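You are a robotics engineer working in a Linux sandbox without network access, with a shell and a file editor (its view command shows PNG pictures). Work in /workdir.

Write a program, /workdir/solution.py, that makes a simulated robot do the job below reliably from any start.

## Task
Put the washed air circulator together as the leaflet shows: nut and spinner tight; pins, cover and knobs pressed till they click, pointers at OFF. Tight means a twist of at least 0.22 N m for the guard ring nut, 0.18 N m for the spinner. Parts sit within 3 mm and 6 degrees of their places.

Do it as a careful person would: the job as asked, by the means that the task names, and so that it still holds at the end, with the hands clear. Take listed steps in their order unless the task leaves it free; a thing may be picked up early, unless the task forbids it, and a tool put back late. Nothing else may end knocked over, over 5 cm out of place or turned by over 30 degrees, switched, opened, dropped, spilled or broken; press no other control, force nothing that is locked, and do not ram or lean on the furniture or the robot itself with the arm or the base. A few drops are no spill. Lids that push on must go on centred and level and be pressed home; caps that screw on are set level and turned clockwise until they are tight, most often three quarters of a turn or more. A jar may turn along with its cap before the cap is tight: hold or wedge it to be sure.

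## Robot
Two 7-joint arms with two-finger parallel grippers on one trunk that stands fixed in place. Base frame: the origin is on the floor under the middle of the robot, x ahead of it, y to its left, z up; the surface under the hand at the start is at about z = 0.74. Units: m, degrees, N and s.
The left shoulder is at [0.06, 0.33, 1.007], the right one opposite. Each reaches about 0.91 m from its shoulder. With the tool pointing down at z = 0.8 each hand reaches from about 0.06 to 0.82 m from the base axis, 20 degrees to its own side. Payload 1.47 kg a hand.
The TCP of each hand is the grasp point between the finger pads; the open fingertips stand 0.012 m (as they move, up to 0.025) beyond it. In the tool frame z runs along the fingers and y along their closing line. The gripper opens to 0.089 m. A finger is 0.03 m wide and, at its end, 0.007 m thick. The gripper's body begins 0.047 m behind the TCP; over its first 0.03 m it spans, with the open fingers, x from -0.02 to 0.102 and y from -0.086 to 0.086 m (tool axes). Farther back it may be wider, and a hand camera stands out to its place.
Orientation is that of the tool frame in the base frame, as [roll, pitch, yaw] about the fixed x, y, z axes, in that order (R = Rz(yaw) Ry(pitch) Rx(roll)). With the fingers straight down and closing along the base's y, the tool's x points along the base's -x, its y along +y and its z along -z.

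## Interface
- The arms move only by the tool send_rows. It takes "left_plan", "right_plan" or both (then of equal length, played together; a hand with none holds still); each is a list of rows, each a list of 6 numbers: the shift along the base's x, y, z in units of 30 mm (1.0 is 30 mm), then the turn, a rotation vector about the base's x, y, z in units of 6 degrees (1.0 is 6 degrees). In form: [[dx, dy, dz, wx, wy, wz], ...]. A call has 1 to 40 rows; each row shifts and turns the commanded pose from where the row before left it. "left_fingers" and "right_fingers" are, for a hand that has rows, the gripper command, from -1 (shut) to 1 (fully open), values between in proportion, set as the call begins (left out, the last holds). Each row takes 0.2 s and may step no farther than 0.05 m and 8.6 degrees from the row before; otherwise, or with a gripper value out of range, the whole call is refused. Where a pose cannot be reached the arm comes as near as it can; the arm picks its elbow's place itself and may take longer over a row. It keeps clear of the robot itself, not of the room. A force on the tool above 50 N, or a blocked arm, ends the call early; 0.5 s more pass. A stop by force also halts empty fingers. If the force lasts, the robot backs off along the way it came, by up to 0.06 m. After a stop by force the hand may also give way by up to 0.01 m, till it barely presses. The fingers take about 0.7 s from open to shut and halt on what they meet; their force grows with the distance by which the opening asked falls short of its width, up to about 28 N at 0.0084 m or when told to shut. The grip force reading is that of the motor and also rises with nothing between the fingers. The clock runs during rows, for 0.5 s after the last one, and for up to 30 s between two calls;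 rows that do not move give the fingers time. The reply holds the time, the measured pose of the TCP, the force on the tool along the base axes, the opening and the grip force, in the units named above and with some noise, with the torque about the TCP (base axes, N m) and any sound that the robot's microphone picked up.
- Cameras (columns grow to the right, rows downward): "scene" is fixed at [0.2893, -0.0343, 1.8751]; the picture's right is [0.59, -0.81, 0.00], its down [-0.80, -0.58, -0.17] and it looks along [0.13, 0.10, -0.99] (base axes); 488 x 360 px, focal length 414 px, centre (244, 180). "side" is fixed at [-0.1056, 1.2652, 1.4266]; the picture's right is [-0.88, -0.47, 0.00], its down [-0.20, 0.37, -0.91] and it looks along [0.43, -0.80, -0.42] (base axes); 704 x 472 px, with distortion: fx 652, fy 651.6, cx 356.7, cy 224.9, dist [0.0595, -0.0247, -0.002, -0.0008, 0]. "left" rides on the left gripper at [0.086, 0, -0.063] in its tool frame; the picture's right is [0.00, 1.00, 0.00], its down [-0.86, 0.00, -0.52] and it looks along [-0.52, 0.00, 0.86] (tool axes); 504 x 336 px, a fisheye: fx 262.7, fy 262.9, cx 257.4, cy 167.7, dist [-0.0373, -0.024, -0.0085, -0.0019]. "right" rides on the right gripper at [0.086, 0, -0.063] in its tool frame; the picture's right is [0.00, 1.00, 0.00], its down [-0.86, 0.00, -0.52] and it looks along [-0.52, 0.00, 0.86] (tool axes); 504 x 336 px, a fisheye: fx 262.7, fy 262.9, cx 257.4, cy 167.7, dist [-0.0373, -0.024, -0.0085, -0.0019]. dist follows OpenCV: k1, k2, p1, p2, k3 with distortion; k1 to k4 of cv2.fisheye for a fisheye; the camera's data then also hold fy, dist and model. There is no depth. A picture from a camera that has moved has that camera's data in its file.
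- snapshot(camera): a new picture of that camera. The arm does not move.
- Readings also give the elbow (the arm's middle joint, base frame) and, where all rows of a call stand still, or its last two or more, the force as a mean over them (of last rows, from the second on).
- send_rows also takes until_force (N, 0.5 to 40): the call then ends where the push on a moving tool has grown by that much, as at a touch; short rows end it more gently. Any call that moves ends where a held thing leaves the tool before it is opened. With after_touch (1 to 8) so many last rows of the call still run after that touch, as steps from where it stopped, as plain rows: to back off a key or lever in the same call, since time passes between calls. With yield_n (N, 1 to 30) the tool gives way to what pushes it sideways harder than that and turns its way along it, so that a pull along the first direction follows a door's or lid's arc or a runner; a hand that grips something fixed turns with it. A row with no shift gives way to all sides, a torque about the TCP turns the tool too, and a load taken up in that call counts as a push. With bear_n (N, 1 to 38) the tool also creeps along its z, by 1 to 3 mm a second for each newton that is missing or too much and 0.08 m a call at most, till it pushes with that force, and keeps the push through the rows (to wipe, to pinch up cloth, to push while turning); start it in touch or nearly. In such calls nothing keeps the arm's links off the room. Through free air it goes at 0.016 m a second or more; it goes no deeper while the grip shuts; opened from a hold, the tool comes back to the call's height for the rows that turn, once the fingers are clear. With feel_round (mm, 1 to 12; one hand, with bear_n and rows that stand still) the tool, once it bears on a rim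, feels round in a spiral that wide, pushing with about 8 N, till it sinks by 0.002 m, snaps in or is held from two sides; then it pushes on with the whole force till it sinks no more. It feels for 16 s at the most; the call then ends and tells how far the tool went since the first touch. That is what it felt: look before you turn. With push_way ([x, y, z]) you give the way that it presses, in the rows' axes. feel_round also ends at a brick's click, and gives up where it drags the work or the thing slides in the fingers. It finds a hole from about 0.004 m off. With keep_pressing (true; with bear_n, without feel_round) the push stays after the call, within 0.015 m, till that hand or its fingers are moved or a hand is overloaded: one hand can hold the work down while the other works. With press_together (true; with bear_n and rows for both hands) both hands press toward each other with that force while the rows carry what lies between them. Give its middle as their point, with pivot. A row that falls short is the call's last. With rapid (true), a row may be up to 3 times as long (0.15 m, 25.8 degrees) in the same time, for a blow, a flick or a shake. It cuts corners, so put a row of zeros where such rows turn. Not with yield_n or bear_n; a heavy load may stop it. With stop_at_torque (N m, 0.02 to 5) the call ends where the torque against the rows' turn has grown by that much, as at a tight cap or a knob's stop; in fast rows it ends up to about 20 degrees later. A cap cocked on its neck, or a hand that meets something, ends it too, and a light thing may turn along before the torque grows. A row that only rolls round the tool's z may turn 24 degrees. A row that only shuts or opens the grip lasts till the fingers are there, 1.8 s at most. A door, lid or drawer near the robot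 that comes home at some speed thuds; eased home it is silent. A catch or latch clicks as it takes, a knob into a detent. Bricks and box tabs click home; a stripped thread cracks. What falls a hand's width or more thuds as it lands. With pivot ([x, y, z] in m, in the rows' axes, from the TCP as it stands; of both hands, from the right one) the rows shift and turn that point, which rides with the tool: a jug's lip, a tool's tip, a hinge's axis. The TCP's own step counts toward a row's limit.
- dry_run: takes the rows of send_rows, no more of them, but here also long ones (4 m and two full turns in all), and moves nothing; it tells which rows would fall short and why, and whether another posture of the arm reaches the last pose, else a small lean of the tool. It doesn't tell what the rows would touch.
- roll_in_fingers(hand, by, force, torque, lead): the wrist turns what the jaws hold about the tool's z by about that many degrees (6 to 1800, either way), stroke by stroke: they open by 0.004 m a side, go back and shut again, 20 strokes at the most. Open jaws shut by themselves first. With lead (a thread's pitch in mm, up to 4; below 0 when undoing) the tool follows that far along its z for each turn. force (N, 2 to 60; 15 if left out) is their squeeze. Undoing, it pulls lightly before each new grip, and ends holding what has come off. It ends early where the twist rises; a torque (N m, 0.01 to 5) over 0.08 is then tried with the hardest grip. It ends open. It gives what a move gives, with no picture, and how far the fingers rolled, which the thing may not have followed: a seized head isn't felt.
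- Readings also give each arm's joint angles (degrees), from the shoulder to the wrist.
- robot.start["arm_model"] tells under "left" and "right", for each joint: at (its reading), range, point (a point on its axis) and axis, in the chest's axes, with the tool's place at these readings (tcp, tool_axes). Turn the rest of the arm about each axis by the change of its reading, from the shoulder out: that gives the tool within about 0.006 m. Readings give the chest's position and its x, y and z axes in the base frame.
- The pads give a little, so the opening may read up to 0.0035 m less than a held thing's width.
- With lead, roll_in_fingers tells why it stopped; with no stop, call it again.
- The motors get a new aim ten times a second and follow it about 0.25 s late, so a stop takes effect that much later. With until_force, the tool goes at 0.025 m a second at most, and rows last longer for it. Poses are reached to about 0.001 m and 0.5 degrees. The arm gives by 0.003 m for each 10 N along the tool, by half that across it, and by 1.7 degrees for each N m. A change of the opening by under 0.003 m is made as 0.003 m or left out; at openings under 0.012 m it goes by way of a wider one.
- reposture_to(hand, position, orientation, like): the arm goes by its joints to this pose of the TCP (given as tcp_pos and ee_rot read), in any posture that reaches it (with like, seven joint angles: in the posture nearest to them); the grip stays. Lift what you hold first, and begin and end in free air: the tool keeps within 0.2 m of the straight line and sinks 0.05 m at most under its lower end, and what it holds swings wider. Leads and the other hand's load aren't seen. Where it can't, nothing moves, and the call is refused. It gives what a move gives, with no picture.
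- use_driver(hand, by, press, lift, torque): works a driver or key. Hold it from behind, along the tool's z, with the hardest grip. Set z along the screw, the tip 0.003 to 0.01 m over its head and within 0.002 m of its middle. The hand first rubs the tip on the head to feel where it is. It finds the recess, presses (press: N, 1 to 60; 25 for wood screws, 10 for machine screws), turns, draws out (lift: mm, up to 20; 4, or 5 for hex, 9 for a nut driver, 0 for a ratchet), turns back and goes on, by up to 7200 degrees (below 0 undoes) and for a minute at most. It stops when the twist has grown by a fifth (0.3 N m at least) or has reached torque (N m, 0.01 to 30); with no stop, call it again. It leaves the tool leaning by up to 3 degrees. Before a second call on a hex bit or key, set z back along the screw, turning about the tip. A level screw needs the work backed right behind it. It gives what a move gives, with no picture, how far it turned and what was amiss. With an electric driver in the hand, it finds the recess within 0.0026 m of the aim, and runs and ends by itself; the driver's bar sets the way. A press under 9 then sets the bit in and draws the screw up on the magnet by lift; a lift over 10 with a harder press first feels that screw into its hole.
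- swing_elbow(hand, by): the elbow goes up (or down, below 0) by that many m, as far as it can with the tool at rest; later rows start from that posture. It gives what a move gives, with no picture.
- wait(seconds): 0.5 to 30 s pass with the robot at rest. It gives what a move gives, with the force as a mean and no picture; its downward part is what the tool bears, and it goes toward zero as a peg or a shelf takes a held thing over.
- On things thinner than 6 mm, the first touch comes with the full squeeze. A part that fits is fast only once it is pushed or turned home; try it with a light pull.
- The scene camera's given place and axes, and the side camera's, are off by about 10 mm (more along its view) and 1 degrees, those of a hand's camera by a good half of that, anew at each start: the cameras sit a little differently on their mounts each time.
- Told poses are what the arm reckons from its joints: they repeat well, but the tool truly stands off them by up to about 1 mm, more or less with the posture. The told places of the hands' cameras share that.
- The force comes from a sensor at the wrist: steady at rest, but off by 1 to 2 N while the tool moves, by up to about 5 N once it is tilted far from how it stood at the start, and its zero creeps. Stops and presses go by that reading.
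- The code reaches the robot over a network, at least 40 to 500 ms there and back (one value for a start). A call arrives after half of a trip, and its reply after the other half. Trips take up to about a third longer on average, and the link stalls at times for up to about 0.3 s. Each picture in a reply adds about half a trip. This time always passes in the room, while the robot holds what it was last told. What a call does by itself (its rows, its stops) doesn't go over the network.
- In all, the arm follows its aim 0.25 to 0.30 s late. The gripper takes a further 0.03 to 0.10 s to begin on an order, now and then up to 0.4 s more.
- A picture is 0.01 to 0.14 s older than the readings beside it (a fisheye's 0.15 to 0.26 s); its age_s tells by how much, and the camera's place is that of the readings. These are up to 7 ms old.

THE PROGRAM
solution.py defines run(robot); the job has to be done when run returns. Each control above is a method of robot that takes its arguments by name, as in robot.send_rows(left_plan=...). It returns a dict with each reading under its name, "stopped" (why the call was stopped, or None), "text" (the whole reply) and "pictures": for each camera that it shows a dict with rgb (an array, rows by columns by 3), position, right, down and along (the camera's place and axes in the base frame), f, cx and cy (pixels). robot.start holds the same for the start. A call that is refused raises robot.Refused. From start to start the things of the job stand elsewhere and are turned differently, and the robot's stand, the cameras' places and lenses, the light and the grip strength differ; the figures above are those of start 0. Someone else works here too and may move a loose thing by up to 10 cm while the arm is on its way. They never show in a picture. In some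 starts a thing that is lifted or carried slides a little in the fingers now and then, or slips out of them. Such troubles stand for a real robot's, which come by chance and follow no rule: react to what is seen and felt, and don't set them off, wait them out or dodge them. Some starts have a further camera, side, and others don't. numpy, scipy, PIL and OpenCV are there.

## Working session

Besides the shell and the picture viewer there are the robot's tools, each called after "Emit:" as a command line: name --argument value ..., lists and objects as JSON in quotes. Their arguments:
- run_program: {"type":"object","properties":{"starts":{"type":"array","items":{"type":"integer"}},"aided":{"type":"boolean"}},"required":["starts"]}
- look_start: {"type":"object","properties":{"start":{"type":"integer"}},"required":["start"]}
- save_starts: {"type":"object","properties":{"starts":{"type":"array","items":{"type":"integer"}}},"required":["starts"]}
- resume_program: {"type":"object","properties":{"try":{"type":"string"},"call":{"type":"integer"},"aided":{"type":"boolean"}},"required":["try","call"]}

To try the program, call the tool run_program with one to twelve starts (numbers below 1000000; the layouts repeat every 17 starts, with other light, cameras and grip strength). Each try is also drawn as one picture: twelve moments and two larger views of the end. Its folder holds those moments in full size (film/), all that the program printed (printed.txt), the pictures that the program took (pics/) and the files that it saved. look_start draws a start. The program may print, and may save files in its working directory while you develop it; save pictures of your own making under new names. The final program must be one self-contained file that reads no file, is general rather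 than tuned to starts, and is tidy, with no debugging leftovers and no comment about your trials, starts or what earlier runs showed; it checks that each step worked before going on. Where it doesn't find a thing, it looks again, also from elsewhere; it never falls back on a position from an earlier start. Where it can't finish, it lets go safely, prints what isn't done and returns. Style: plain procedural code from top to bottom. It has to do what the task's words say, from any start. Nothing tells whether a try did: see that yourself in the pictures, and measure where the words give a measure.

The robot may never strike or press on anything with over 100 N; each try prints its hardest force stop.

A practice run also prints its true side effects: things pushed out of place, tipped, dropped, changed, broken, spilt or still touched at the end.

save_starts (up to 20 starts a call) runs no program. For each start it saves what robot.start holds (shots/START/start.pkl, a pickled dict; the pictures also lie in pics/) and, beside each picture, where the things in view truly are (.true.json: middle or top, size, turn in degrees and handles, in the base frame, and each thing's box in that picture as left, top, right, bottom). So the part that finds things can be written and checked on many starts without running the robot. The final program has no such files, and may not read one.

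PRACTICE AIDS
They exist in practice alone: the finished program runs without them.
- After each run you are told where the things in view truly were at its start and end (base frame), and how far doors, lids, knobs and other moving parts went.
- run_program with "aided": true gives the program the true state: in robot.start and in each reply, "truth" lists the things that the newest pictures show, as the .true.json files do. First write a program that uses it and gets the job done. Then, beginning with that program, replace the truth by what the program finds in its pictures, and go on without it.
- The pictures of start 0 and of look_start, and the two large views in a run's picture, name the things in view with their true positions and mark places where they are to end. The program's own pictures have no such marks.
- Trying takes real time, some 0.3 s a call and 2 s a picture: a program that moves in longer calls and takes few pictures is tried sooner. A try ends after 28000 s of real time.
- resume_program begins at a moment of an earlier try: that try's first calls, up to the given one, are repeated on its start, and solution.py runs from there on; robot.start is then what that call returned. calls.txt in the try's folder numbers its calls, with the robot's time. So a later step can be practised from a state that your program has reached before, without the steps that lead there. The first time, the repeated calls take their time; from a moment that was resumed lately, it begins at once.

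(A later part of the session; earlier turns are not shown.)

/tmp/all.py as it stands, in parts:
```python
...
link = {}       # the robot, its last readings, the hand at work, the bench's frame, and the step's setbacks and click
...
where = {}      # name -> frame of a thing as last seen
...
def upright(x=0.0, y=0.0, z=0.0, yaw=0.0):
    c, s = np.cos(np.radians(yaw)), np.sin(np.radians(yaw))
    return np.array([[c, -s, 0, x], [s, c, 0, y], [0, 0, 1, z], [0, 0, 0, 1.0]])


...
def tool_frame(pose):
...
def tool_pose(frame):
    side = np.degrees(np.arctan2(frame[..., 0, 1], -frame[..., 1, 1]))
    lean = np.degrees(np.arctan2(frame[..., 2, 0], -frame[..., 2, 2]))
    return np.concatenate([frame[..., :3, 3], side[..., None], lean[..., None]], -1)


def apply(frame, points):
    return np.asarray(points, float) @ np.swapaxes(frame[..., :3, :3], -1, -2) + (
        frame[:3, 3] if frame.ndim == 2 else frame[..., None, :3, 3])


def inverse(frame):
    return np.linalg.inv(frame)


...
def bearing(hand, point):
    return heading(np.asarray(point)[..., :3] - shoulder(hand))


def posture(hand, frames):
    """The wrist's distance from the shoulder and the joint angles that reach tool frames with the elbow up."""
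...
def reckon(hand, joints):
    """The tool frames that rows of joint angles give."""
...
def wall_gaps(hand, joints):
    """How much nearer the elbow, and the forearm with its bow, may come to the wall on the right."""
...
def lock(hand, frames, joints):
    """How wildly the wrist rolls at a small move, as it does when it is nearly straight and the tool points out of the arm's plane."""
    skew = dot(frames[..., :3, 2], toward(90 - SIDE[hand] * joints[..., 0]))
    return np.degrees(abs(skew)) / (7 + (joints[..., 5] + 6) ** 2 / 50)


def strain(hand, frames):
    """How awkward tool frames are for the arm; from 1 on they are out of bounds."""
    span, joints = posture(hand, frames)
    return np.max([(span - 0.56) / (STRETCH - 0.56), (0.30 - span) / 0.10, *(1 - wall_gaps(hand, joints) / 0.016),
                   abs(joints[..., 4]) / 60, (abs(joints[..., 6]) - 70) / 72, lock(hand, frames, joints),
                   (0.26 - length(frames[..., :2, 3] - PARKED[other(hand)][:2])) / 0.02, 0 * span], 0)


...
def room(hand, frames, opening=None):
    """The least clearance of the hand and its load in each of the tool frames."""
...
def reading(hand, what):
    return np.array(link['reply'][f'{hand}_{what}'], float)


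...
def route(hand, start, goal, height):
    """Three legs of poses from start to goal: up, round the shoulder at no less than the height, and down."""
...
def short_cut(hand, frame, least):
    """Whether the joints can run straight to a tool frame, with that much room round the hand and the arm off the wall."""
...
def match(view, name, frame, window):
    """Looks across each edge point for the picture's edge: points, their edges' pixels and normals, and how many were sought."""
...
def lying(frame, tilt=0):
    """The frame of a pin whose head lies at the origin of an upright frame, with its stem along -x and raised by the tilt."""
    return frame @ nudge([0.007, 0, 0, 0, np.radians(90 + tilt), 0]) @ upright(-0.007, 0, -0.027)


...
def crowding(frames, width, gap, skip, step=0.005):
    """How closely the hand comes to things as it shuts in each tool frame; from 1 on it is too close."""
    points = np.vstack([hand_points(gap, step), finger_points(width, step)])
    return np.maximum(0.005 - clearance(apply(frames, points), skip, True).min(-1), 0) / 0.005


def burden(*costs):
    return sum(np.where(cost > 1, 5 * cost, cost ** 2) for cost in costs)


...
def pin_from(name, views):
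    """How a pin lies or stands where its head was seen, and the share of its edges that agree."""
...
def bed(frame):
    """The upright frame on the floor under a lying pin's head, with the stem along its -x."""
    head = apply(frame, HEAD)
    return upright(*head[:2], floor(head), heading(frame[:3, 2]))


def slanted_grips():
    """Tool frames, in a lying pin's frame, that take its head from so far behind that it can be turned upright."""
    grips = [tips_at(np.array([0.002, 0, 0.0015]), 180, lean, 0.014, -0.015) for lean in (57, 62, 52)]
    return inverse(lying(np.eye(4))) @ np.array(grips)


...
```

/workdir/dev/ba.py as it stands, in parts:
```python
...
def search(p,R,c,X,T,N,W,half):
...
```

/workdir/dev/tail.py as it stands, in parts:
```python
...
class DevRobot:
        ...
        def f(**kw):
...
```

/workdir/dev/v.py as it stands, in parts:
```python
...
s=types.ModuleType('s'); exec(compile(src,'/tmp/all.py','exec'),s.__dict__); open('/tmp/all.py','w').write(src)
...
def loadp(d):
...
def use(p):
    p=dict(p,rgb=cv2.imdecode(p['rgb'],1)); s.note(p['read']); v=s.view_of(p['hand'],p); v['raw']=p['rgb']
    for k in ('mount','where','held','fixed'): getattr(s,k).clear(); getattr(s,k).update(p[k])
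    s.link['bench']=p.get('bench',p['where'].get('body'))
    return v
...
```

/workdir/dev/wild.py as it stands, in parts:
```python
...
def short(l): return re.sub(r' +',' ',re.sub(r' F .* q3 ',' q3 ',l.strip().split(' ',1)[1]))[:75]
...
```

```bash
cd /workdir; n=$(grep -n "blocked" runs/040_start174/log.txt | head -1 | cut -d: -f1); sed -n "$((n-75)),$((n+3))p" runs/040_start174/log.txt | grep -v "fit pin\|send r 2  " | cut -c1-200; echo; tail -n +$((n+4)) runs/040_start174/log.txt | grep "blocked\|swin\|choose\|lay_out\|repo" | grep -v "!" | head -40 | cut -c1-190; grep -o "hardest press[^}]*" runs/040_start*/log.txt | sort | uniq -c
```

```text
1470.5 #968    choose pin 3 cost 40.00
1470.5 #968    choose pin 3 cost 40.00
1470.5 #968    > lay_out pin 3
1470.5 #968     > any_grip right pin 3
1470.5 #968       grip (0.5196 -0.3831 0.7684 s73 l2) (0.014, np.float64(0.02182759292865138), np.float64(0.0038167641596921716)) crowd 0.3763725157024852 strain 0.19444444444444445
1477.8 #969     . send r 1 {'right_fingers': -0.5083875466519959} (0.4837 -0.3674 0.8183 s-5 l30) F [-0.37, -0.86, 0.69] Tz 0.07 o 0.0216 q3 4 q7 -1 q5 2 q6 -13 ey -0.335  
1480.3 #970     . repo r 0  (0.5201 -0.3832 0.8184 s74 l2) F [-0.4, -0.4, -0.5] Tz -0.01 o 0.0216 q3 0 q7 -83 q5 3 q6 38 ey -0.344  
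1481.3 #971     > grasp right pin 3 0.014 0.0038167641596921716 0.002
1483.0 #972      . send r 4 {'until_force': 6} (0.5193 -0.3832 0.7908 s73 l1) F [-0.67, -0.05, -0.69] Tz -0.01 o 0.0216 q3 0 q7 -82 q5 2 q6 34 ey -0.346  
1497.9 #986      . send r 1 {'right_fingers': -1.0} (0.5198 -0.3834 0.7677 s73 l2) F [-0.5, -0.44, -0.49] Tz 0.0 o 0.0136 q3 1 q7 -83 q5 3 q6 30 ey -0.349  
1499.6 #987     . send r 5  (0.5194 -0.3833 0.7729 s73 l2) F [-0.58, -0.19, -0.7] Tz -0.02 o 0.0136 q3 1 q7 -83 q5 3 q6 31 ey -0.349  
1501.2 #988     . send r 5  (0.5196 -0.3831 0.7984 s73 l2) F [-0.5, -0.3, -0.9] Tz -0.01 o 0.0136 q3 1 q7 -83 q5 3 q6 35 ey -0.346  
1504.3 #990     . repo r 0  (0.6494 -0.2710 0.8173 s30 l2) F [-0.4, -0.2, -0.8] Tz -0.01 o 0.0136 q3 -0 q7 -25 q5 1 q6 48 ey -0.310  
1506.9 #992     . send r 4 {'until_force': 6} (0.6501 -0.2709 0.7839 s29 l2) F [-0.23, -0.44, -0.62] Tz -0.01 o 0.0136 q3 -0 q7 -24 q5 1 q6 44 ey -0.309  
1513.1 #998     > let_go right
1515.2 #1000      . send r 1 {'right_fingers': -0.5135135135135135} (0.6506 -0.2712 0.7747 s29 l2) F [-0.36, -0.53, -0.74] Tz 0.0 o 0.0213 q3 -0 q7 -24 q5 1 q6 43 ey -0.308  
1517.0 #1001      . send r 6  (0.6503 -0.2713 0.8044 s29 l2) F [-0.4, -0.1, -0.7] Tz 0.0 o 0.0213 q3 -0 q7 -24 q5 1 q6 46 ey -0.310  
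1517.0 #1001    > study_pins pin 3
1519.5 #1003     . repo r 0  (0.6623 -0.2627 0.8337 s61 l0) F [-0.3, 0.0, -0.6] Tz -0.01 o 0.0213 q3 2 q7 -54 q5 -1 q6 54 ey -0.310  
1521.8 #1005     . send r 1 {'right_fingers': 1.0} (0.6622 -0.2626 0.8336 s61 l0) F [-0.35, -0.13, -0.61] Tz -0.01 o 0.0887 q3 2 q7 -54 q5 -1 q6 54 ey -0.310  
1525.0 #1007     . repo r 0  (0.6628 -0.2653 0.8334 s-49 l0) F [-0.1, -0.3, -0.8] Tz 0.0 o 0.0887 q3 -1 q7 54 q5 1 q6 54 ey -0.305  
1528.2 #1010     . repo r 0  (0.6215 -0.2680 0.8234 s6 l30) F [-0.3, -1.3, 0.6] Tz 0.11 o 0.0887 q3 0 q7 2 q5 -2 q6 -2 ey -0.315  
1529.2 #1012       pin 3 err [ 0.  -0.3  0. ] true [0.671, -0.259, 0.751] yaw -120.0/-151 tilt 91/90
1529.2 #1012    choose pin 3 cost 1.50 right (0.6522 -0.2696 0.7718 s29 l57) (0.4916 -0.2086 0.7890 s15 l-33)
1529.2 #1012    choose pin 3 cost 1.50 right (0.6522 -0.2696 0.7718 s29 l57) (0.4916 -0.2536 0.7890 s15 l-33)
1529.2 #1012    choose pin 3 cost 1.50 right (0.6522 -0.2696 0.7718 s29 l57) (0.4917 -0.3040 0.7890 s-0 l-33)
1529.2 #1012    > pick right pin 3
1531.8 #1013     . send r 1 {'right_fingers': -0.5045045045045046} (0.6223 -0.2693 0.8232 s6 l30) F [-0.42, -1.09, 0.4] Tz 0.09 o 0.0219 q3 0 q7 2 q5 -2 q6 -2 ey -0.316  
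1533.6 #1014     . repo r 0  (0.6520 -0.2703 0.8166 s29 l57) F [-0.9, -2.2, 0.8] Tz 0.21 o 0.0219 q3 0 q7 13 q5 -48 q6 -46 ey -0.373  
1534.5 #1015     . repo r 0  (0.6521 -0.2698 0.8166 s29 l57) F [-0.9, -2.3, 0.9] Tz 0.21 o 0.0219 q3 0 q7 13 q5 -48 q6 -46 ey -0.373  
1535.5 #1017     > grasp right pin 3 0.014
1537.7 #1018      . send r 5 {'until_force': 6} (0.6521 -0.2693 0.7938 s28 l57) F [-0.81, -2.12, 0.77] Tz 0.18 o 0.0219 q3 0 q7 10 q5 -45 q6 -48 ey -0.373  
1545.0 #1025      . send r 1 {'right_fingers': -1.0} (0.6516 -0.2700 0.7716 s28 l57) F [-0.88, -1.99, 1.07] Tz 0.17 o 0.0136 q3 -0 q7 8 q5 -43 q6 -50 ey -0.373  
1545.0 #1025     > regard right
1545.0 #1026       in hand [ 2.1 -0.2 41.1] err [0.1 0.6 0. ] true [0.671, -0.26, 0.751] yaw -107.0/-151 tilt 91/90
1547.0 #1027     . send r 6  (0.6512 -0.2701 0.8022 s28 l57) F [-0.8, -2.1, 1.1] Tz 0.19 o 0.0136 q3 0 q7 11 q5 -46 q6 -47 ey -0.374  
1547.0 #1027    > insert right 0.006 0.0025
1548.0 #1028     . repo r 0  (0.6508 -0.2702 0.8322 s28 l57) F [-0.9, -2.2, 0.9] Tz 0.19 o 0.0136 q3 -0 q7 16 q5 -49 q6 -45 ey -0.371  
1550.9 #1030     . repo r 0  (0.6762 -0.2873 0.8150 s21 l41) F [-0.2, -1.4, 1.1] Tz 0.13 o 0.0136 q3 22 q7 15 q5 -48 q6 -13 ey -0.407 stopped (right hand): the arm was blocked (forearm on something ou
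1550.9 #1030     ! insert Setback('the right arm was stopped on its way: stopped (right hand): the arm was blocked (forearm on something outside); the commanded pose is now the measured one')
1550.9 #1030    ! stand_up Setback('the right arm was stopped on its way: stopped (right hand): the arm was blocked (forearm on something outside); the commanded pose is now the measured one')
1550.9 #1030   ! fit_pin Setback('the right arm was stopped on its way: stopped (right hand): the arm was blocked (forearm on something outside); the commanded pose is now the measured one')

1552.0 #1031    . send r 4  (0.6747 -0.2865 0.8190 s21 l41) F [-0.3, -1.8, 0.5] Tz 0.15 o 0.0136 q3 23 q7 16 q5 -48 q6 -12 ey -0.408 stopped in row 3 (right hand): the arm was blocked (forea
1553.2 #1032    . send r 4  (0.6751 -0.2808 0.8305 s22 l41) F [-0.6, -1.1, 0.5] Tz 0.09 o 0.0136 q3 26 q7 16 q5 -48 q6 -11 ey -0.411 stopped in row 4 (right hand): the arm was blocked (forea
1554.3 #1033    . send r 4  (0.6745 -0.2811 0.8348 s22 l41) F [-0.7, -1.5, 0.8] Tz 0.12 o 0.0136 q3 27 q7 16 q5 -48 q6 -10 ey -0.412 stopped in row 3 (right hand): the arm was blocked; the c
1555.6 #1034    . send r 4  (0.6743 -0.2783 0.8441 s22 l41) F [-1.0, -1.7, 0.8] Tz 0.12 o 0.0136 q3 30 q7 16 q5 -48 q6 -9 ey -0.414 stopped in row 4 (right hand): the arm was blocked; the co
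1558.3 #1036    . repo r 0  (0.6725 -0.2741 0.8512 s22 l43) F [0.0, -1.8, 0.6] Tz 0.16 o 0.0136 q3 31 q7 15 q5 -48 q6 -11 ey -0.419 stopped (right hand): the arm was blocked (forearm on some
1559.2 #1037   . swin r 0 {'by': 0.1} (0.6726 -0.2733 0.8520 s23 l43) F [-0.7, -1.7, 0.7] Tz 0.13 o 0.0136 q3 32 q7 15 q5 -48 q6 -11 ey -0.418  {'the right forearm leant on something, up to 
1560.5 #1038    . send r 4  (0.6718 -0.2694 0.8614 s23 l43) F [-0.5, -1.5, 0.5] Tz 0.13 o 0.0136 q3 34 q7 15 q5 -48 q6 -9 ey -0.420 stopped in row 4 (right hand): the arm was blocked (forear
1562.0 #1039   . swin r 0 {'by': 0.1} (0.6717 -0.2683 0.8618 s23 l43) F [-0.8, -1.2, 0.9] Tz 0.1 o 0.0136 q3 39 q7 -14 q5 -16 q6 -10 ey -0.414  {'hardest press of base, trunk or arm so far':
1565.2 #1041    . repo r 0  (0.6514 -0.2702 0.8116 s27 l57) F [-0.6, -1.9, 1.0] Tz 0.18 o 0.0136 q3 1 q7 11 q5 -44 q6 -46 ey -0.372  {'hardest press of base, trunk or arm so far': '32 N'}
1566.0 #1042    . repo r 0  (0.6511 -0.2700 0.8011 s28 l57) F [-0.7, -1.8, 1.0] Tz 0.18 o 0.0136 q3 1 q7 10 q5 -43 q6 -47 ey -0.372  {'hardest press of base, trunk or arm so far': '32 N'}
1584.4 #1057     . repo r 0  (0.5370 -0.0945 0.9554 s47 l25) F [-0.4, -1.0, 0.1] Tz 0.03 o 0.0224 q3 4 q7 -37 q5 19 q6 30 ey -0.310  {'hardest press of base, trunk or arm so far': '32 N'}
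1588.2 #1061     . repo r 0  (0.5331 -0.2791 0.9551 s27 l25) F [-0.6, -0.5, 0.0] Tz 0.01 o 0.0887 q3 -0 q7 -39 q5 20 q6 30 ey -0.331  {'hardest press of base, trunk or arm so far': '32 N'}
1592.5 #1064    . repo r 0  (0.6678 -0.2644 0.8332 s81 l0) F [-0.3, -0.2, -0.7] Tz 0.0 o 0.0887 q3 2 q7 -74 q5 -2 q6 54 ey -0.311  {'hardest press of base, trunk or arm so far': '32 N'}
1596.8 #1067    . repo r 0  (0.6686 -0.2677 0.8335 s-29 l-0) F [-0.4, -0.1, -0.7] Tz -0.03 o 0.0887 q3 -0 q7 35 q5 0 q6 55 ey -0.308  {'hardest press of base, trunk or arm so far': '32 N'}
1600.4 #1070    . repo r 0  (0.6409 -0.2797 0.8287 s26 l22) F [-0.3, -0.9, 0.5] Tz 0.02 o 0.0887 q3 0 q7 -43 q5 24 q6 19 ey -0.318  {'hardest press of base, trunk or arm so far': '32 N'}
1601.4 #1072    choose pin 3 cost 1.55 right (0.6515 -0.2737 0.7706 s28 l62) (0.4899 -0.2087 0.7913 s15 l-28)
1601.4 #1072    choose pin 3 cost 1.33 right (0.6556 -0.2715 0.7729 s28 l52) (0.4920 -0.2532 0.7867 s15 l-38)
1601.4 #1072    choose pin 3 cost 1.33 right (0.6515 -0.2737 0.7706 s28 l62) (0.4903 -0.3038 0.7913 s-0 l-28)
1606.1 #1074     . repo r 0  (0.6514 -0.2731 0.8158 s28 l62) F [-1.1, -1.8, 1.1] Tz 0.15 o 0.0219 q3 1 q7 8 q5 -44 q6 -53 ey -0.379  {'hardest press of base, trunk or arm so far': '32 N'}
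1607.0 #1075     . repo r 0  (0.6517 -0.2735 0.8159 s28 l62) F [-1.0, -1.9, 1.2] Tz 0.17 o 0.0219 q3 1 q7 9 q5 -44 q6 -53 ey -0.380  {'hardest press of base, trunk or arm so far': '32 N'}
1620.5 #1088     . repo r 0  (0.6514 -0.2737 0.8306 s29 l62) F [-0.8, -1.6, 1.1] Tz 0.15 o 0.0136 q3 2 q7 10 q5 -46 q6 -52 ey -0.381  {'hardest press of base, trunk or arm so far': '32 N'}
1624.4 #1090     . repo r 0  (0.5481 -0.2249 0.8304 s20 l4) F [-0.3, -0.3, -0.9] Tz -0.01 o 0.0136 q3 1 q7 -8 q5 0 q6 37 ey -0.305  {'hardest press of base, trunk or arm so far': '32 N'}
1626.1 #1091     . repo r 0  (0.4902 -0.2085 0.8300 s15 l-28) F [-0.2, 1.1, -1.7] Tz 0.05 o 0.0136 q3 1 q7 1 q5 -0 q6 78 ey -0.283  {'hardest press of base, trunk or arm so far': '32 N'}
1658.8 #1121    . repo r 0  (0.4701 -0.2124 0.8494 s91 l0) F [-0.1, 0.0, -0.8] Tz -0.01 o 0.0216 q3 2 q7 -75 q5 0 q6 42 ey -0.313  {'hardest press of base, trunk or arm so far': '32 N'}
1664.5 #1125    . repo r 0  (0.4726 -0.2141 0.8497 s-19 l-0) F [-0.4, -0.1, -0.8] Tz -0.01 o 0.0887 q3 0 q7 35 q5 -0 q6 42 ey -0.312  {'hardest press of base, trunk or arm so far': '32 N'}
1668.3 #1128    . repo r 0  (0.4472 -0.2313 0.8442 s36 l22) F [-0.3, -1.0, -0.3] Tz 0.04 o 0.0887 q3 -1 q7 -51 q5 33 q6 14 ey -0.329  {'hardest press of base, trunk or arm so far': '32 N'}
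1669.3 #1130    choose pin 3 cost 0.13 left (0.4730 -0.2210 0.7901 s-75 l8) (0.6758 0.1813 0.9251 s31 l8)
1672.9 #1131     . repo r 0  (0.2297 -0.3301 1.0004 s-0 l5) F [-0.2, -0.3, -0.8] Tz -0.01 o 0.0887 q3 0 q7 0 q5 0 q6 88 ey -0.330  {'hardest press of base, trunk or arm so far': '32 N'}
1677.0 #1133     . repo l 0  (0.5597 0.0458 0.9983 s42 l45) F [-0.3, 0.2, 1.3] Tz -0.03 o 0.0216 q3 3 q7 108 q5 -50 q6 70 ey 0.239  {'hardest press of base, trunk or arm so far': '32 N'}
1681.8 #1137     . repo l 0  (0.5714 0.0958 0.9834 s-10 l41) F [-0.7, -0.1, 1.5] Tz 0.04 o 0.0887 q3 -1 q7 52 q5 -42 q6 14 ey 0.312  {'hardest press of base, trunk or arm so far': '32 N'}
1684.8 #1138     . repo l 0  (0.5764 0.1321 0.9872 s-48 l37) F [-1.1, 0.3, 0.3] Tz 0.06 o 0.0887 q3 -9 q7 -63 q5 41 q6 28 ey 0.318  {'hardest press of base, trunk or arm so far': '32 N'}
1685.8 #1139     . repo l 0  (0.5765 0.1323 0.9863 s-48 l37) F [-1.5, -0.1, 0.6] Tz 0.12 o 0.0887 q3 -9 q7 -63 q5 41 q6 27 ey 0.318  {'hardest press of base, trunk or arm so far': '32 N'}
1693.5 #1144     . repo l 0  (0.4726 -0.2211 0.9955 s-75 l8) F [-0.3, 0.4, -0.1] Tz 0.01 o 0.0216 q3 -3 q7 -24 q5 5 q6 76 ey 0.145  {'hardest press of base, trunk or arm so far': '32 N'}
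1712.5 #1158     . repo l 0  (0.6765 0.1816 1.0095 s30 l8) F [0.3, 0.1, 0.2] Tz 0.01 o 0.0136 q3 -0 q7 47 q5 -6 q6 73 ey 0.280  {'hardest press of base, trunk or arm so far': '32 N'}
1743.2 #1186    . repo l 0  (0.6399 0.1740 0.9793 s6 l20) F [-0.2, -0.2, 0.3] Tz 0.02 o 0.0216 q3 2 q7 30 q5 -12 q6 44 ey 0.298  {'hardest press of base, trunk or arm so far': '32 N'}
1750.2 #1192    . repo l 0  (0.6588 0.1826 0.9774 s-30 l0) F [-0.2, -0.2, -0.1] Tz 0.01 o 0.0 q3 1 q7 -16 q5 -0 q6 75 ey 0.287  {'hardest press of base, trunk or arm so far': '32 N'}
1771.3 #1209     . repo l 0  (0.3803 0.4990 1.0002 s25 l5) F [-0.2, -0.2, 0.0] Tz 0.01 o 0.0 q3 -0 q7 -3 q5 0 q6 64 ey 0.293  {'hardest press of base, trunk or arm so far': '32 N'}
1775.6 #1211     . repo r 0  (0.5334 -0.0892 0.9547 s27 l25) F [-0.8, -0.9, 0.3] Tz 0.01 o 0.0887 q3 3 q7 -0 q5 0 q6 26 ey -0.310  {'hardest press of base, trunk or arm so far': '32 N'}
1778.1 #1214     . repo r 0  (0.5310 -0.2726 0.9548 s7 l25) F [-0.5, -0.4, 0.2] Tz 0.01 o 0.0887 q3 -0 q7 0 q5 0 q6 25 ey -0.332  {'hardest press of base, trunk or arm so far': '32 N'}
1779.2 #1216     choose cover cost 0.52 left (0.6268 -0.0760 0.7783 s-60 l8) (0.6212 0.0913 0.9583 s-30 l8)
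    220 runs/040_start174/log.txt:hardest press of base, trunk or arm so far': '32 N'
      1 runs/040_start174/log.txt:hardest press of base, trunk or arm so far': '32 N', 'stopped (right hand)': 'the arm was blocked (forearm on something outside); the commanded pose is now the measured one'
```

```bash
cd /workdir/dev; cat > t51.py <<'E'
from v import *
for run,c,pose,goal in (('40:174',1026,(0.6508,-0.2702,0.8322,28.5,57),(0.4916,-0.2086,0.7890+0.018,15,-33)),('39:157',1067,(0.6492,-0.2729,0.8324,34,57),(0.4889,-0.2090,0.807,15,-33))):
    P=loadp(run); v=use(P[c]); h='right'
    s.link['reply']['right_joint angles']=s.posture(h,s.tool_frame(pose))[1]
    across=s.tool_frame(s.route(h,np.array(pose,float),np.array(goal,float),pose[2])[1])
    now=s.reading(h,'joint angles')
    for k,F in enumerate(across):
        then=s.posture(h,F)[1]; J=np.linspace(now,then,25); fr=s.reckon(h,J)
        print(k+1,s.tool_pose(F),then.round(),'lock %.2f'%s.lock(h,F,then),'sink %.3f'%(fr[[0,-1],2,3].min()-fr[:,2,3].min()),'room %.3f'%s.room(h,fr).min(),'gap %.3f'%s.wall_gaps(h,J).min(), s.short_cut(h,F,0.021))
E
python t51.py
```

```text
1 [ 0.64 -0.26  0.83 27.6  51.  ] [-10.  32.   0. 128. -53. -37.  21.] lock 1.05 sink 0.000 room 0.050 gap 0.006 True
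2 [ 0.63 -0.26  0.83 26.7  45.  ] [ -9.  28.   0. 128. -60. -28.  30.] lock 1.39 sink 0.001 room 0.049 gap 0.006 True
3 [ 0.62 -0.25  0.83 25.8  39.  ] [ -9.  26.   0. 122. -85. -21.  57.] lock 1.78 sink 0.002 room 0.046 gap 0.006 True
4 [ 0.61 -0.25  0.83 24.9  33.  ] [ 13.  17.   0. 128.  71.   7. -81.] lock 0.63 sink 0.002 room 0.042 gap 0.006 True
5 [ 0.6  -0.24  0.83 24.   27.  ] [ 12.  16.   0. 131.  40.   9. -51.] lock 0.49 sink 0.000 room 0.042 gap 0.006 True
6 [ 0.59 -0.24  0.83 23.1  21.  ] [ 10.  14.   0. 131.  18.  15. -30.] lock 0.30 sink 0.001 room 0.040 gap 0.006 True
7 [ 0.58 -0.23  0.83 22.2  15.  ] [ 10.  14.   0. 129.   7.  23. -18.] lock 0.14 sink 0.004 room 0.037 gap 0.006 True
8 [ 0.57 -0.23  0.83 21.3   9.  ] [ 10.  14.   0. 126.   2.  31. -12.] lock 0.05 sink 0.010 room 0.032 gap 0.006 True
9 [ 0.56 -0.23  0.83 20.4   3.  ] [ 12.  16.   0. 122.   0.  40.  -9.] lock 0.01 sink 0.016 room 0.026 gap 0.006 True
10 [ 0.55 -0.22  0.83 19.5  -3.  ] [ 12.  17.   0. 118.  -1.  48.  -6.] lock 0.01 sink 0.024 room 0.018 gap 0.006 False
11 [ 0.53 -0.22  0.83 18.6  -9.  ] [ 14.  20.   0. 114.  -0.  56.  -6.] lock 0.01 sink 0.032 room 0.011 gap 0.006 False
12 [  0.52  -0.22   0.83  17.7  -15.  ] [ 14.  22.   0. 109.  -1.  64.  -3.] lock 0.01 sink 0.040 room 0.011 gap 0.006 False
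13 [  0.51  -0.21   0.83  16.8  -21.  ] [ 15.  25.   0. 104.  -0.  71.  -3.] lock 0.01 sink 0.050 room 0.002 gap 0.006 False
14 [  0.5   -0.21   0.83  15.9  -27.  ] [ 15.  29.   0. 100.  -0.  79.  -0.] lock 0.00 sink 0.060 room -0.005 gap 0.006 False
15 [  0.49  -0.21   0.83  15.   -33.  ] [16. 32.  0. 95.  0. 86. -0.] lock 0.00 sink 0.070 room -0.015 gap 0.006 False
1 [ 0.64 -0.27  0.83 32.73 51.  ] [-13.  34.   0. 123. -65. -38.  27.] lock 1.17 sink 0.000 room 0.050 gap -0.019 True
2 [ 0.63 -0.26  0.83 31.47 45.  ] [-12.  30.   0. 123. -75. -30.  39.] lock 1.48 sink 0.001 room 0.048 gap -0.019 True
3 [ 0.62 -0.26  0.83 30.2  39.  ] [  10.   18.    0.  125.   92.   13. -108.] lock 0.90 sink 0.009 room 0.035 gap -0.019 True
4 [ 0.61 -0.25  0.83 28.93 33.  ] [ 11.  17.   0. 128.  69.  10. -84.] lock 0.78 sink 0.001 room 0.041 gap -0.019 True
5 [ 0.6  -0.25  0.83 27.67 27.  ] [ 11.  15.   0. 131.  42.  11. -57.] lock 0.60 sink 0.000 room 0.041 gap -0.019 True
6 [ 0.59 -0.24  0.83 26.4  21.  ] [ 10.  14.   0. 131.  21.  16. -36.] lock 0.36 sink 0.000 room 0.040 gap -0.019 True
7 [ 0.58 -0.24  0.83 25.13 15.  ] [ 10.  14.   0. 129.  10.  23. -24.] lock 0.16 sink 0.001 room 0.039 gap -0.019 True
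8 [ 0.56 -0.23  0.83 23.87  9.  ] [ 10.  14.   0. 126.   2.  31. -15.] lock 0.06 sink 0.004 room 0.036 gap -0.019 True
9 [ 0.55 -0.23  0.83 22.6   3.  ] [ 12.  15.   0. 122.   1.  39. -12.] lock 0.01 sink 0.009 room 0.031 gap -0.019 True
10 [ 0.54 -0.22  0.83 21.33 -3.  ] [ 13.  17.   0. 118.  -0.  48.  -9.] lock 0.01 sink 0.016 room 0.025 gap -0.019 True
11 [ 0.53 -0.22  0.83 20.07 -9.  ] [ 13.  19.   0. 114.  -1.  56.  -6.] lock 0.01 sink 0.024 room 0.017 gap -0.019 False
12 [  0.52  -0.22   0.83  18.8  -15.  ] [ 14.  22.   0. 110.  -2.  63.  -3.] lock 0.01 sink 0.033 room 0.011 gap -0.019 False
13 [  0.51  -0.21   0.83  17.53 -21.  ] [ 15.  25.   0. 105.  -1.  71.  -3.] lock 0.01 sink 0.042 room 0.010 gap -0.019 False
14 [  0.5   -0.21   0.83  16.27 -27.  ] [ 15.  28.   0. 101.  -1.  78.  -0.] lock 0.00 sink 0.052 room -0.000 gap -0.019 False
15 [  0.49  -0.21   0.83  15.   -33.  ] [16. 32.  0. 96.  0. 85. -0.] lock 0.00 sink 0.062 room -0.007 gap -0.019 False
```

```bash
cd /workdir/dev; cat > t52.py <<'E'
import glob,re,collections
pat=re.compile(r'^\s*([\d.]+) #(\d+)\s+\. (\w+) (\w) (\d+) .*?(\([-.\d]+ [-.\d]+ [-.\d]+ s[-\d]+ l[-\d]+\)).* o ([\d.]+) q3 ([-\d]+) q7 ([-\d]+) q5 ([-\d]+) q6 ([-\d]+) ey ([-.\d]+)')
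C=collections.Counter(); n=0; k=0
for d in sorted(glob.glob('/workdir/runs/0[34][0-9]_start*')):
    try: L=open(d+'/log.txt').read().split('\n')
    except: continue
    last={}; tl=0
    for l in L:
        m=pat.match(l)
        if not m: continue
        g=m.groups()
        if g[2]=='repo':
            n+=1; C[min(abs(int(g[7]))//5*5,40)]+=1
            if abs(int(g[7]))>=20 and 'blocked' not in l and g[3] in last:
                k+=1
                if k<25: print(d[-12:],g[1],g[3],'dt %.1f'%(float(g[0])-tl),*last[g[3]][5:11],'->',*g[5:12])
        last[g[3]]=g; tl=float(g[0])
print(n,k,sorted(C.items()))
E
python t52.py; grep -h REFUSED ../runs/0{38,39,40}_start*/log.txt | sed 's/.*\] //' | cut -c1-150 | sed 's/[0-9]\+/N/g' | sort | uniq -c; grep -h REFUSED ../runs/0{39,40}_start*/log.txt | head -8 | cut -c1-260
```

```text
/030_start35 192 r dt 2.1 (0.5142 0.0460 0.8481 s-27 l-0) 0.0352 -0 67 0 54 -> (0.4815 0.0178 0.8481 s29 l34) 0.0352 -31 38 -28 -5 -0.228
/030_start41 200 r dt 2.6 (0.5079 0.0483 0.8506 s104 l16) 0.0343 2 -82 20 45 -> (0.4725 0.0177 0.8506 s46 l38) 0.0343 22 -6 -3 -14 -0.277
/030_start47 110 l dt 2.9 (0.5643 0.1848 0.8455 s-77 l0) 0.0343 -2 -61 1 47 -> (0.5244 0.1962 0.8453 s-26 l33) 0.0343 44 18 -39 -9 0.355
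/030_start47 196 l dt 2.4 (0.5657 0.0955 0.8480 s-104 l-0) 0.0343 -1 -79 0 51 -> (0.5266 0.1138 0.8481 s-36 l34) 0.0343 45 -15 -2 -8 0.336
/030_start49 184 l dt 2.4 (0.5655 0.0454 0.8489 s-105 l-0) 0.0336 2 -75 -1 53 -> (0.5265 0.0664 0.8483 s-40 l34) 0.0336 36 -6 -12 -6 0.321
/030_start50 189 l dt 2.4 (0.6065 0.1010 0.8475 s-106 l0) 0.0344 2 -82 -1 54 -> (0.5660 0.1187 0.8483 s-34 l35) 0.0344 32 -6 -13 -6 0.333
/034_start55 183 l dt 3.2 (0.5154 0.0438 0.8525 s-119 l8) 0.0347 -0 -97 11 49 -> (0.4770 0.0686 0.8523 s-44 l36) 0.0347 42 19 -44 -11 0.332
/034_start58 206 r dt 2.5 (0.5074 0.0481 0.8504 s106 l17) 0.0345 3 -84 20 45 -> (0.4720 0.0176 0.8500 s46 l38) 0.0345 20 -2 -9 -14 -0.277
035_start100 211 l dt 2.5 (0.5649 0.0459 0.8477 s-105 l0) 0.0344 2 -76 -1 52 -> (0.5268 0.0660 0.8482 s-40 l34) 0.0344 35 -5 -14 -6 0.321
038_start147 120 l dt 2.1 (0.5653 0.1374 0.8471 s-75 l0) 0.0344 0 -54 0 49 -> (0.5270 0.1504 0.8476 s-31 l33) 0.0344 47 -17 3 -6 0.336
038_start149 163 l dt 2.4 (0.5656 0.1858 0.8473 s-75 l-0) 0.0337 3 -58 -1 48 -> (0.5251 0.1973 0.8475 s-26 l33) 0.0337 60 -9 -8 -7 0.356
039_start156 186 l dt 2.7 (0.6127 0.1011 0.8477 s-120 l0) 0.0352 -1 -98 0 54 -> (0.5703 0.1169 0.8481 s-34 l35) 0.0352 33 -7 -12 -7 0.335
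039_start158 125 l dt 2.3 (0.5657 0.1847 0.8481 s-60 l0) 0.0352 1 -44 -0 48 -> (0.5220 0.1966 0.8480 s-20 l36) 0.0352 22 4 -13 -15 0.324
039_start162 121 l dt 2.0 (0.6153 0.1354 0.8471 s-75 l0) 0.0343 2 -55 -1 54 -> (0.5755 0.1480 0.8466 s-29 l33) 0.0343 27 -36 26 -3 0.316
040_start171 191 r dt 1.9 (0.5143 0.0453 0.8488 s-30 l-0) 0.0349 -1 69 1 54 -> (0.4805 0.0172 0.8481 s29 l34) 0.0349 -32 40 -28 -5 -0.228
12210 15 [(0, 11215), (5, 867), (10, 96), (15, 15), (20, 4), (25, 1), (30, 5), (35, 2), (40, 5)]
      7 it found no way there; nothing moved
1200.1 #669     REFUSED reposture_to [ 390.8 -152.   832.5] [ 28.  -9.   0. 155.   5.  25. -18.] from [ -7.  26.  -1. 154. -62. -57.  -0.] it found no way there; nothing moved
1202.2 #670     REFUSED reposture_to [ 390.8 -152.   832.5] [ 28.  -9.   0. 155.   5.  25. -18.] from [ 13.   9.  -4. 154. -32. -16.  -6.] it found no way there; nothing moved
1524.6 #945     REFUSED reposture_to [ 457.6 -200.3  832.4] [ 18.  -3.   0. 152. -13.  16.  24.] from [ 43.  17.   1. 167.  43. -56.   3.] it found no way there; nothing moved
1526.6 #946     REFUSED reposture_to [ 457.6 -200.3  832.4] [ 18.  -3.   0. 152. -13.  16.  24.] from [ 28.   7.   3. 159.  17. -20.  12.] it found no way there; nothing moved
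1295.1 #802     REFUSED reposture_to [ 405.3 -172.   832. ] [ 24.  -4.   0. 147.  -1.  36.  15.] from [ 43.  22.  -1. 152.  60. -49.  -6.] it found no way there; nothing moved
1879.3 #1022     REFUSED reposture_to [ 455.1 -202.4  839.5] [ 19.  -5.   0. 152.  -7.  18.  18.] from [ 45.  21.   2. 168.  45. -64.   6.] it found no way there; nothing moved
1881.7 #1023     REFUSED reposture_to [ 455.1 -202.4  839.5] [ 19.  -5.   0. 152.  -7.  18.  18.] from [ 30.   8.   3. 160.  20. -23.  11.] it found no way there; nothing moved
```

```bash
cd /workdir/dev; cat > t53.py <<'E'
from v import *
P=loadp('40:174'); v=use(P[1009 if 1009 in P else max(c for c in P if c<1012)]); W=dict(s.where)
v=use(P[968]); 
print({k:s.apply(s.inverse(s.where['tray 1']),f[:3,3])[:2].round(3).tolist() for k,f in s.where.items() if k not in s.fixed})
name='pin 3'; hand='right'; s.where[name]=s.pin_from(name,[use(P[c]) for c in sorted(P) if 958<c<=968][-3:])[0] if 0 else s.where[name]
views=[use(P[c]) for c in [c for c in sorted(P) if c<=968][-3:]]
s.where[name]=s.pin_from(name,views)[0]; print(s.where[name])
frame=s.tool_frame((0.5196,-0.3831,0.7684,73,2)); width=0.014
grip,slanted=s.inverse(s.lying(s.bed(s.where[name])))@frame,s.slanted_grips()[0]
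points=[s.apply(s.where['tray 1'],(x,y,0.004)) for x in(-0.03,0.02,0.07) for y in(-0.07,0,0.07)]
to=np.array([0,15,-15,30,-30,60,-60,90,-90,135,-135,180])
spots=np.array([s.lying(s.upright(*p,s.bearing('right',p)+180+t)) for p in points for t in to])
a=3*s.burden(s.strain(hand,spots@grip),s.crowding(spots@grip,width,width+0.02,[name])).reshape(9,12)
b=s.burden(s.strain('right',spots@slanted)).reshape(9,12); c=s.burden(s.crowding(spots@slanted,0.014,0.04,[name])).reshape(9,12)
print(a[:,:5]);print(b[:,:5]);print(c[:,:5])
w=np.array([s.burden(s.strain(hand,s.tool_frame(s.route(hand,s.tool_pose(frame),s.tool_pose(sp@grip),0.83)[1])).max()) for sp in spots]).reshape(9,12); print(w[:,:5])
print(s.tool_pose(spots@grip).reshape(9,12,5)[6,:5])
E
python t53.py
```

```text
{'tray 0': [-0.002, 0.57], 'tray 1': [0.0, 0.0], 'socket 0': [-0.12, -0.02], 'socket 1': [-0.12, -0.065], 'socket 2': [-0.12, -0.11], 'cover': [0.035, 0.118], 'pin 3': [-0.055, -0.162]}
[[ 0.28  0.77 -0.57  0.53]
 [ 0.34 -0.63 -0.7  -0.36]
 [-0.9   0.   -0.44  0.76]
 [ 0.    0.    0.    1.  ]]
[[0.   0.   0.   0.01 0.  ]
 [0.   0.   0.   0.01 0.  ]
 [0.   0.   0.   0.01 0.  ]
 [0.   0.   0.   0.01 0.  ]
 [0.   0.   0.   0.01 0.  ]
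 [0.   0.   0.   0.   0.  ]
 [0.   0.   0.   0.   0.  ]
 [0.   0.   0.   0.   0.  ]
 [0.   0.   0.   0.   0.34]]
[[ 0.01  0.18  0.18 10.66  0.79]
 [ 0.    0.2   0.2   0.82  0.82]
 [ 0.    0.19  0.19  0.83  0.83]
 [ 0.    0.21  0.21 11.49  0.87]
 [ 0.    0.21  0.21  0.92  0.92]
 [ 0.    0.23  0.23  0.95  0.95]
 [ 0.    0.22  0.22 12.65  5.  ]
 [ 0.    0.22  0.22  0.98  0.98]
 [ 0.    0.26  0.26  5.27  5.27]]
[[0.   0.   0.   0.   0.  ]
 [0.   0.   0.   0.   0.  ]
 [0.   0.   0.   0.   0.  ]
 [0.   0.   0.   0.   0.  ]
 [0.   0.   0.   0.   0.  ]
 [0.   0.   0.45 0.   0.74]
 [0.   0.   0.   0.   0.  ]
 [0.   0.   0.   0.   0.  ]
 [5.13 0.   7.3  0.   5.61]]
[[0.   0.   0.   0.01 0.  ]
 [0.   0.01 0.   0.01 0.  ]
 [0.01 0.01 0.   0.02 0.  ]
 [0.   0.   0.   0.01 0.  ]
 [0.   0.01 0.   0.01 0.  ]
 [0.01 0.01 0.   0.02 0.  ]
 [0.   0.01 0.   0.01 0.  ]
 [0.01 0.01 0.   0.02 0.  ]
 [0.01 0.01 0.01 0.02 0.  ]]
[[ 0.65 -0.27  0.77 28.49  2.  ]
 [ 0.65 -0.27  0.77 43.49  2.  ]
 [ 0.65 -0.27  0.77 13.49  2.  ]
 [ 0.65 -0.28  0.77 58.49  2.  ]
 [ 0.65 -0.26  0.77 -1.51  2.  ]]
```

```bash
cd /workdir/dev; cat > t54.py <<'E'
import glob,re,collections
pat=re.compile(r'^\s*([\d.]+) #(\d+)\s+\. (\w+) (\w) (\d+) .*?\(([-.\d]+) ([-.\d]+) ([-.\d]+) s([-\d]+) l([-\d]+)\).* o ([\d.]+) q3 ([-\d]+) q7 ([-\d]+) q5 ([-\d]+) q6 ([-\d]+) ey ([-.\d]+)')
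R=[]
for d in sorted(glob.glob('/workdir/runs/0[34][0-9]_start*')):
    try: L=open(d+'/log.txt').read().split('\n')
    except: continue
    last=None; short=[]
    for l in L:
        m=pat.match(l)
        if not m: continue
        g=m.groups()
        if g[2]=='send' and g[4]=='2' and last: short.append(float(g[0])-float(last[0]))
        if g[2]=='repo' and last and last[3]=='r' and g[3]=='r' and 0.012<float(g[10])<0.015 and int(last[9])>=45 and int(last[9])-int(g[9])>6:
            trip=sorted(short)[len(short)//2]-0.9
            R.append((abs(int(last[13])),d[-12:],g[1],'dt %.1f'%(float(g[0])-float(last[0])-trip),'l',last[9],g[9],'q5',last[13],g[13],'q6',last[14],g[14],'q3',g[11],'x',last[5],'BLOCK' if 'blocked' in l else ''))
        last=g
R.sort(); print(len(R))
for r in R[::12]+R[-26:]: print(*r[1:])
E
python t54.py
```

```text
180
/030_start42 696 dt 2.4 l 52 1 q5 -0 -0 q6 -47 38 q3 -3 x 0.4983 
035_start116 1177 dt 2.3 l 57 12 q5 0 -6 q6 -44 32 q3 -2 x 0.6462 
040_start176 1048 dt 2.4 l 57 9 q5 0 3 q6 -53 31 q3 0 x 0.5795 
035_start111 812 dt 2.3 l 57 12 q5 -1 -8 q6 -46 31 q3 -1 x 0.6452 
040_start176 889 dt 2.2 l 57 15 q5 1 6 q6 -53 22 q3 2 x 0.5816 
/034_start63 777 dt 2.2 l 57 12 q5 -2 -1 q6 -52 26 q3 2 x 0.5935 
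039_start160 1081 dt 2.3 l 52 1 q5 -2 -0 q6 -37 43 q3 1 x 0.6367 
038_start149 1030 dt 2.4 l 57 9 q5 -3 4 q6 -52 32 q3 1 x 0.5950 
039_start162 1025 dt 2.3 l 57 12 q5 -5 -7 q6 -47 31 q3 -1 x 0.6451 
/030_start35 904 dt 2.5 l 57 3 q5 -30 0 q6 -47 39 q3 1 x 0.5954 
035_start118 711 dt 1.9 l 52 13 q5 -45 -18 q6 82 45 q3 -0 x 0.5751 
035_start116 992 dt 2.6 l 52 -10 q5 48 -10 q6 82 59 q3 1 x 0.6645 
038_start140 745 dt 3.9 l 52 -38 q5 49 0 q6 82 93 q3 0 x 0.6653 
040_start157 1060 dt 3.1 l 52 -2 q5 -50 -0 q6 -44 44 q3 1 x 0.5518 
/034_start39 662 dt 2.1 l 52 13 q5 -56 -20 q6 68 38 q3 1 x 0.5502 
035_start103 746 dt 3.9 l 52 -38 q5 50 0 q6 83 92 q3 0 x 0.6656 
035_start133 965 dt 2.7 l 52 -10 q5 50 -10 q6 81 58 q3 1 x 0.6608 
040_start157 1060 dt 3.1 l 52 -2 q5 -50 -0 q6 -44 44 q3 1 x 0.5518 
040_start177 701 dt 3.8 l 52 -38 q5 50 1 q6 82 91 q3 0 x 0.6567 
/034_start65 803 dt 4.2 l 57 -33 q5 51 17 q6 84 89 q3 0 x 0.6673 
035_start108 714 dt 4.2 l 57 -33 q5 51 9 q6 86 90 q3 0 x 0.6514 
038_start146 706 dt 3.9 l 57 -33 q5 51 -2 q6 83 82 q3 1 x 0.6142 
039_start158 1084 dt 2.7 l 52 -6 q5 -51 6 q6 74 52 q3 1 x 0.6012 
040_start176 710 dt 2.6 l 57 7 q5 51 9 q6 85 42 q3 -0 x 0.6511 
/034_start57 736 dt 4.1 l 57 -33 q5 52 9 q6 84 90 q3 0 x 0.6495 
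035_start105 849 dt 2.3 l 57 6 q5 -52 -7 q6 82 47 q3 -1 x 0.6501 
/030_start49 761 dt 2.9 l 57 6 q5 53 -3 q6 -42 39 q3 0 x 0.6483 
035_start124 698 dt 2.0 l 52 13 q5 -55 -19 q6 69 38 q3 1 x 0.5520 
040_start175 676 dt 2.1 l 52 12 q5 -55 -18 q6 68 38 q3 1 x 0.5503 
/034_start39 662 dt 2.1 l 52 13 q5 -56 -20 q6 68 38 q3 1 x 0.5502 
035_start107 716 dt 2.2 l 52 13 q5 -56 -20 q6 69 38 q3 2 x 0.5508 
038_start141 659 dt 2.2 l 52 12 q5 -56 -19 q6 68 38 q3 1 x 0.5507 
039_start157 1176 dt 1.6 l 62 49 q5 -56 -56 q6 -51 -28 q3 11 x 0.6465 BLOCK
039_start158 714 dt 2.1 l 52 13 q5 -56 -20 q6 69 38 q3 2 x 0.5500 
039_start157 1123 dt 1.4 l 62 51 q5 -58 -59 q6 -52 -31 q3 9 x 0.6478 BLOCK
040_start170 803 dt 1.9 l 52 24 q5 60 23 q6 -49 -6 q3 -3 x 0.4935 
/030_start34 727 dt 2.0 l 57 26 q5 61 36 q6 -54 -8 q3 0 x 0.4918 
/034_start52 913 dt 1.9 l 57 28 q5 -61 -30 q6 -50 -5 q3 0 x 0.5506 
039_start157 1071 dt 2.2 l 57 49 q5 -61 -67 q6 -44 -28 q3 7 x 0.6494 BLOCK
/034_start51 749 dt 1.7 l 52 25 q5 -62 -40 q6 -50 -9 q3 -3 x 0.4485 
039_start153 670 dt 1.8 l 57 29 q5 -62 -32 q6 -57 -16 q3 -4 x 0.4521 
```

```bash
cd /workdir/dev; cat > t55.py <<'E'
import glob,re,collections
import numpy as np
wrap=lambda a,p=180:(a+p/2)%p-p/2
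R=[]
for d in sorted(glob.glob('/workdir/runs/0[34][0-9]_start*')):
    try: L=open(d+'/log.txt').read().split('\n')
    except: continue
    yaw={}; cur=None
    for l in L:
        m=re.search(r'#\d+ +(pin \d) err .* yaw [-\d.]+/([-\d]+) tilt [-\d]+/(\d+)',l)
        if m:
            if cur and cur.get('down') is not None and m.group(1)==cur['name']:
                base=0 if cur['w']<0.02 else 90
                if abs(wrap(cur['side']-cur['yaw']-base))>45: base=90-base
                R.append((cur['w'],base,wrap(cur['side']-cur['yaw']-base),wrap(cur['down']-int(m.group(2))-base),cur['lean'])); cur=None
            yaw[m.group(1)]=int(m.group(2))
        m=re.search(r'> any_grip \w+ (pin \d)',l)
        if m: cur=dict(name=m.group(1),yaw=yaw.get(m.group(1),0))
        m=re.search(r'grip \(.* s([-\d]+) l([-\d]+)\) \(([\d.]+)',l)
        if m and cur: cur.update(side=int(m.group(1)),lean=int(m.group(2)),w=float(m.group(3)))
        m=re.search(r"_fingers': -0\.[0-9].* s([-\d]+) l",l)
        if m and cur and cur.get('lg'): cur['down']=int(m.group(1)); cur['lg']=False
        if '> let_go' in l and cur: cur['lg']=True
        if '!' in l: cur=None
R=np.array(R); print(len(R))
for w in (0.014,0.027):
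    k=R[(R[:,0]==w)&(abs(R[:,2])>8)]; print(w,len(R[R[:,0]==w]),[(int(a),int(b)) for a,b in k[np.argsort(k[:,2])][:,2:4]])
E
python t55.py
```

```text
172
0.014 99 [(-13, -7), (-11, -4), (-11, -14), (13, 0), (14, -1), (15, -2), (20, 0), (23, 0), (25, -2), (25, 1)]
0.027 73 [(-20, -23), (-20, -23), (-20, -19), (9, 4), (9, 8), (11, 11), (13, 12), (15, 17), (25, 29), (37, 41), (38, 44)]
```

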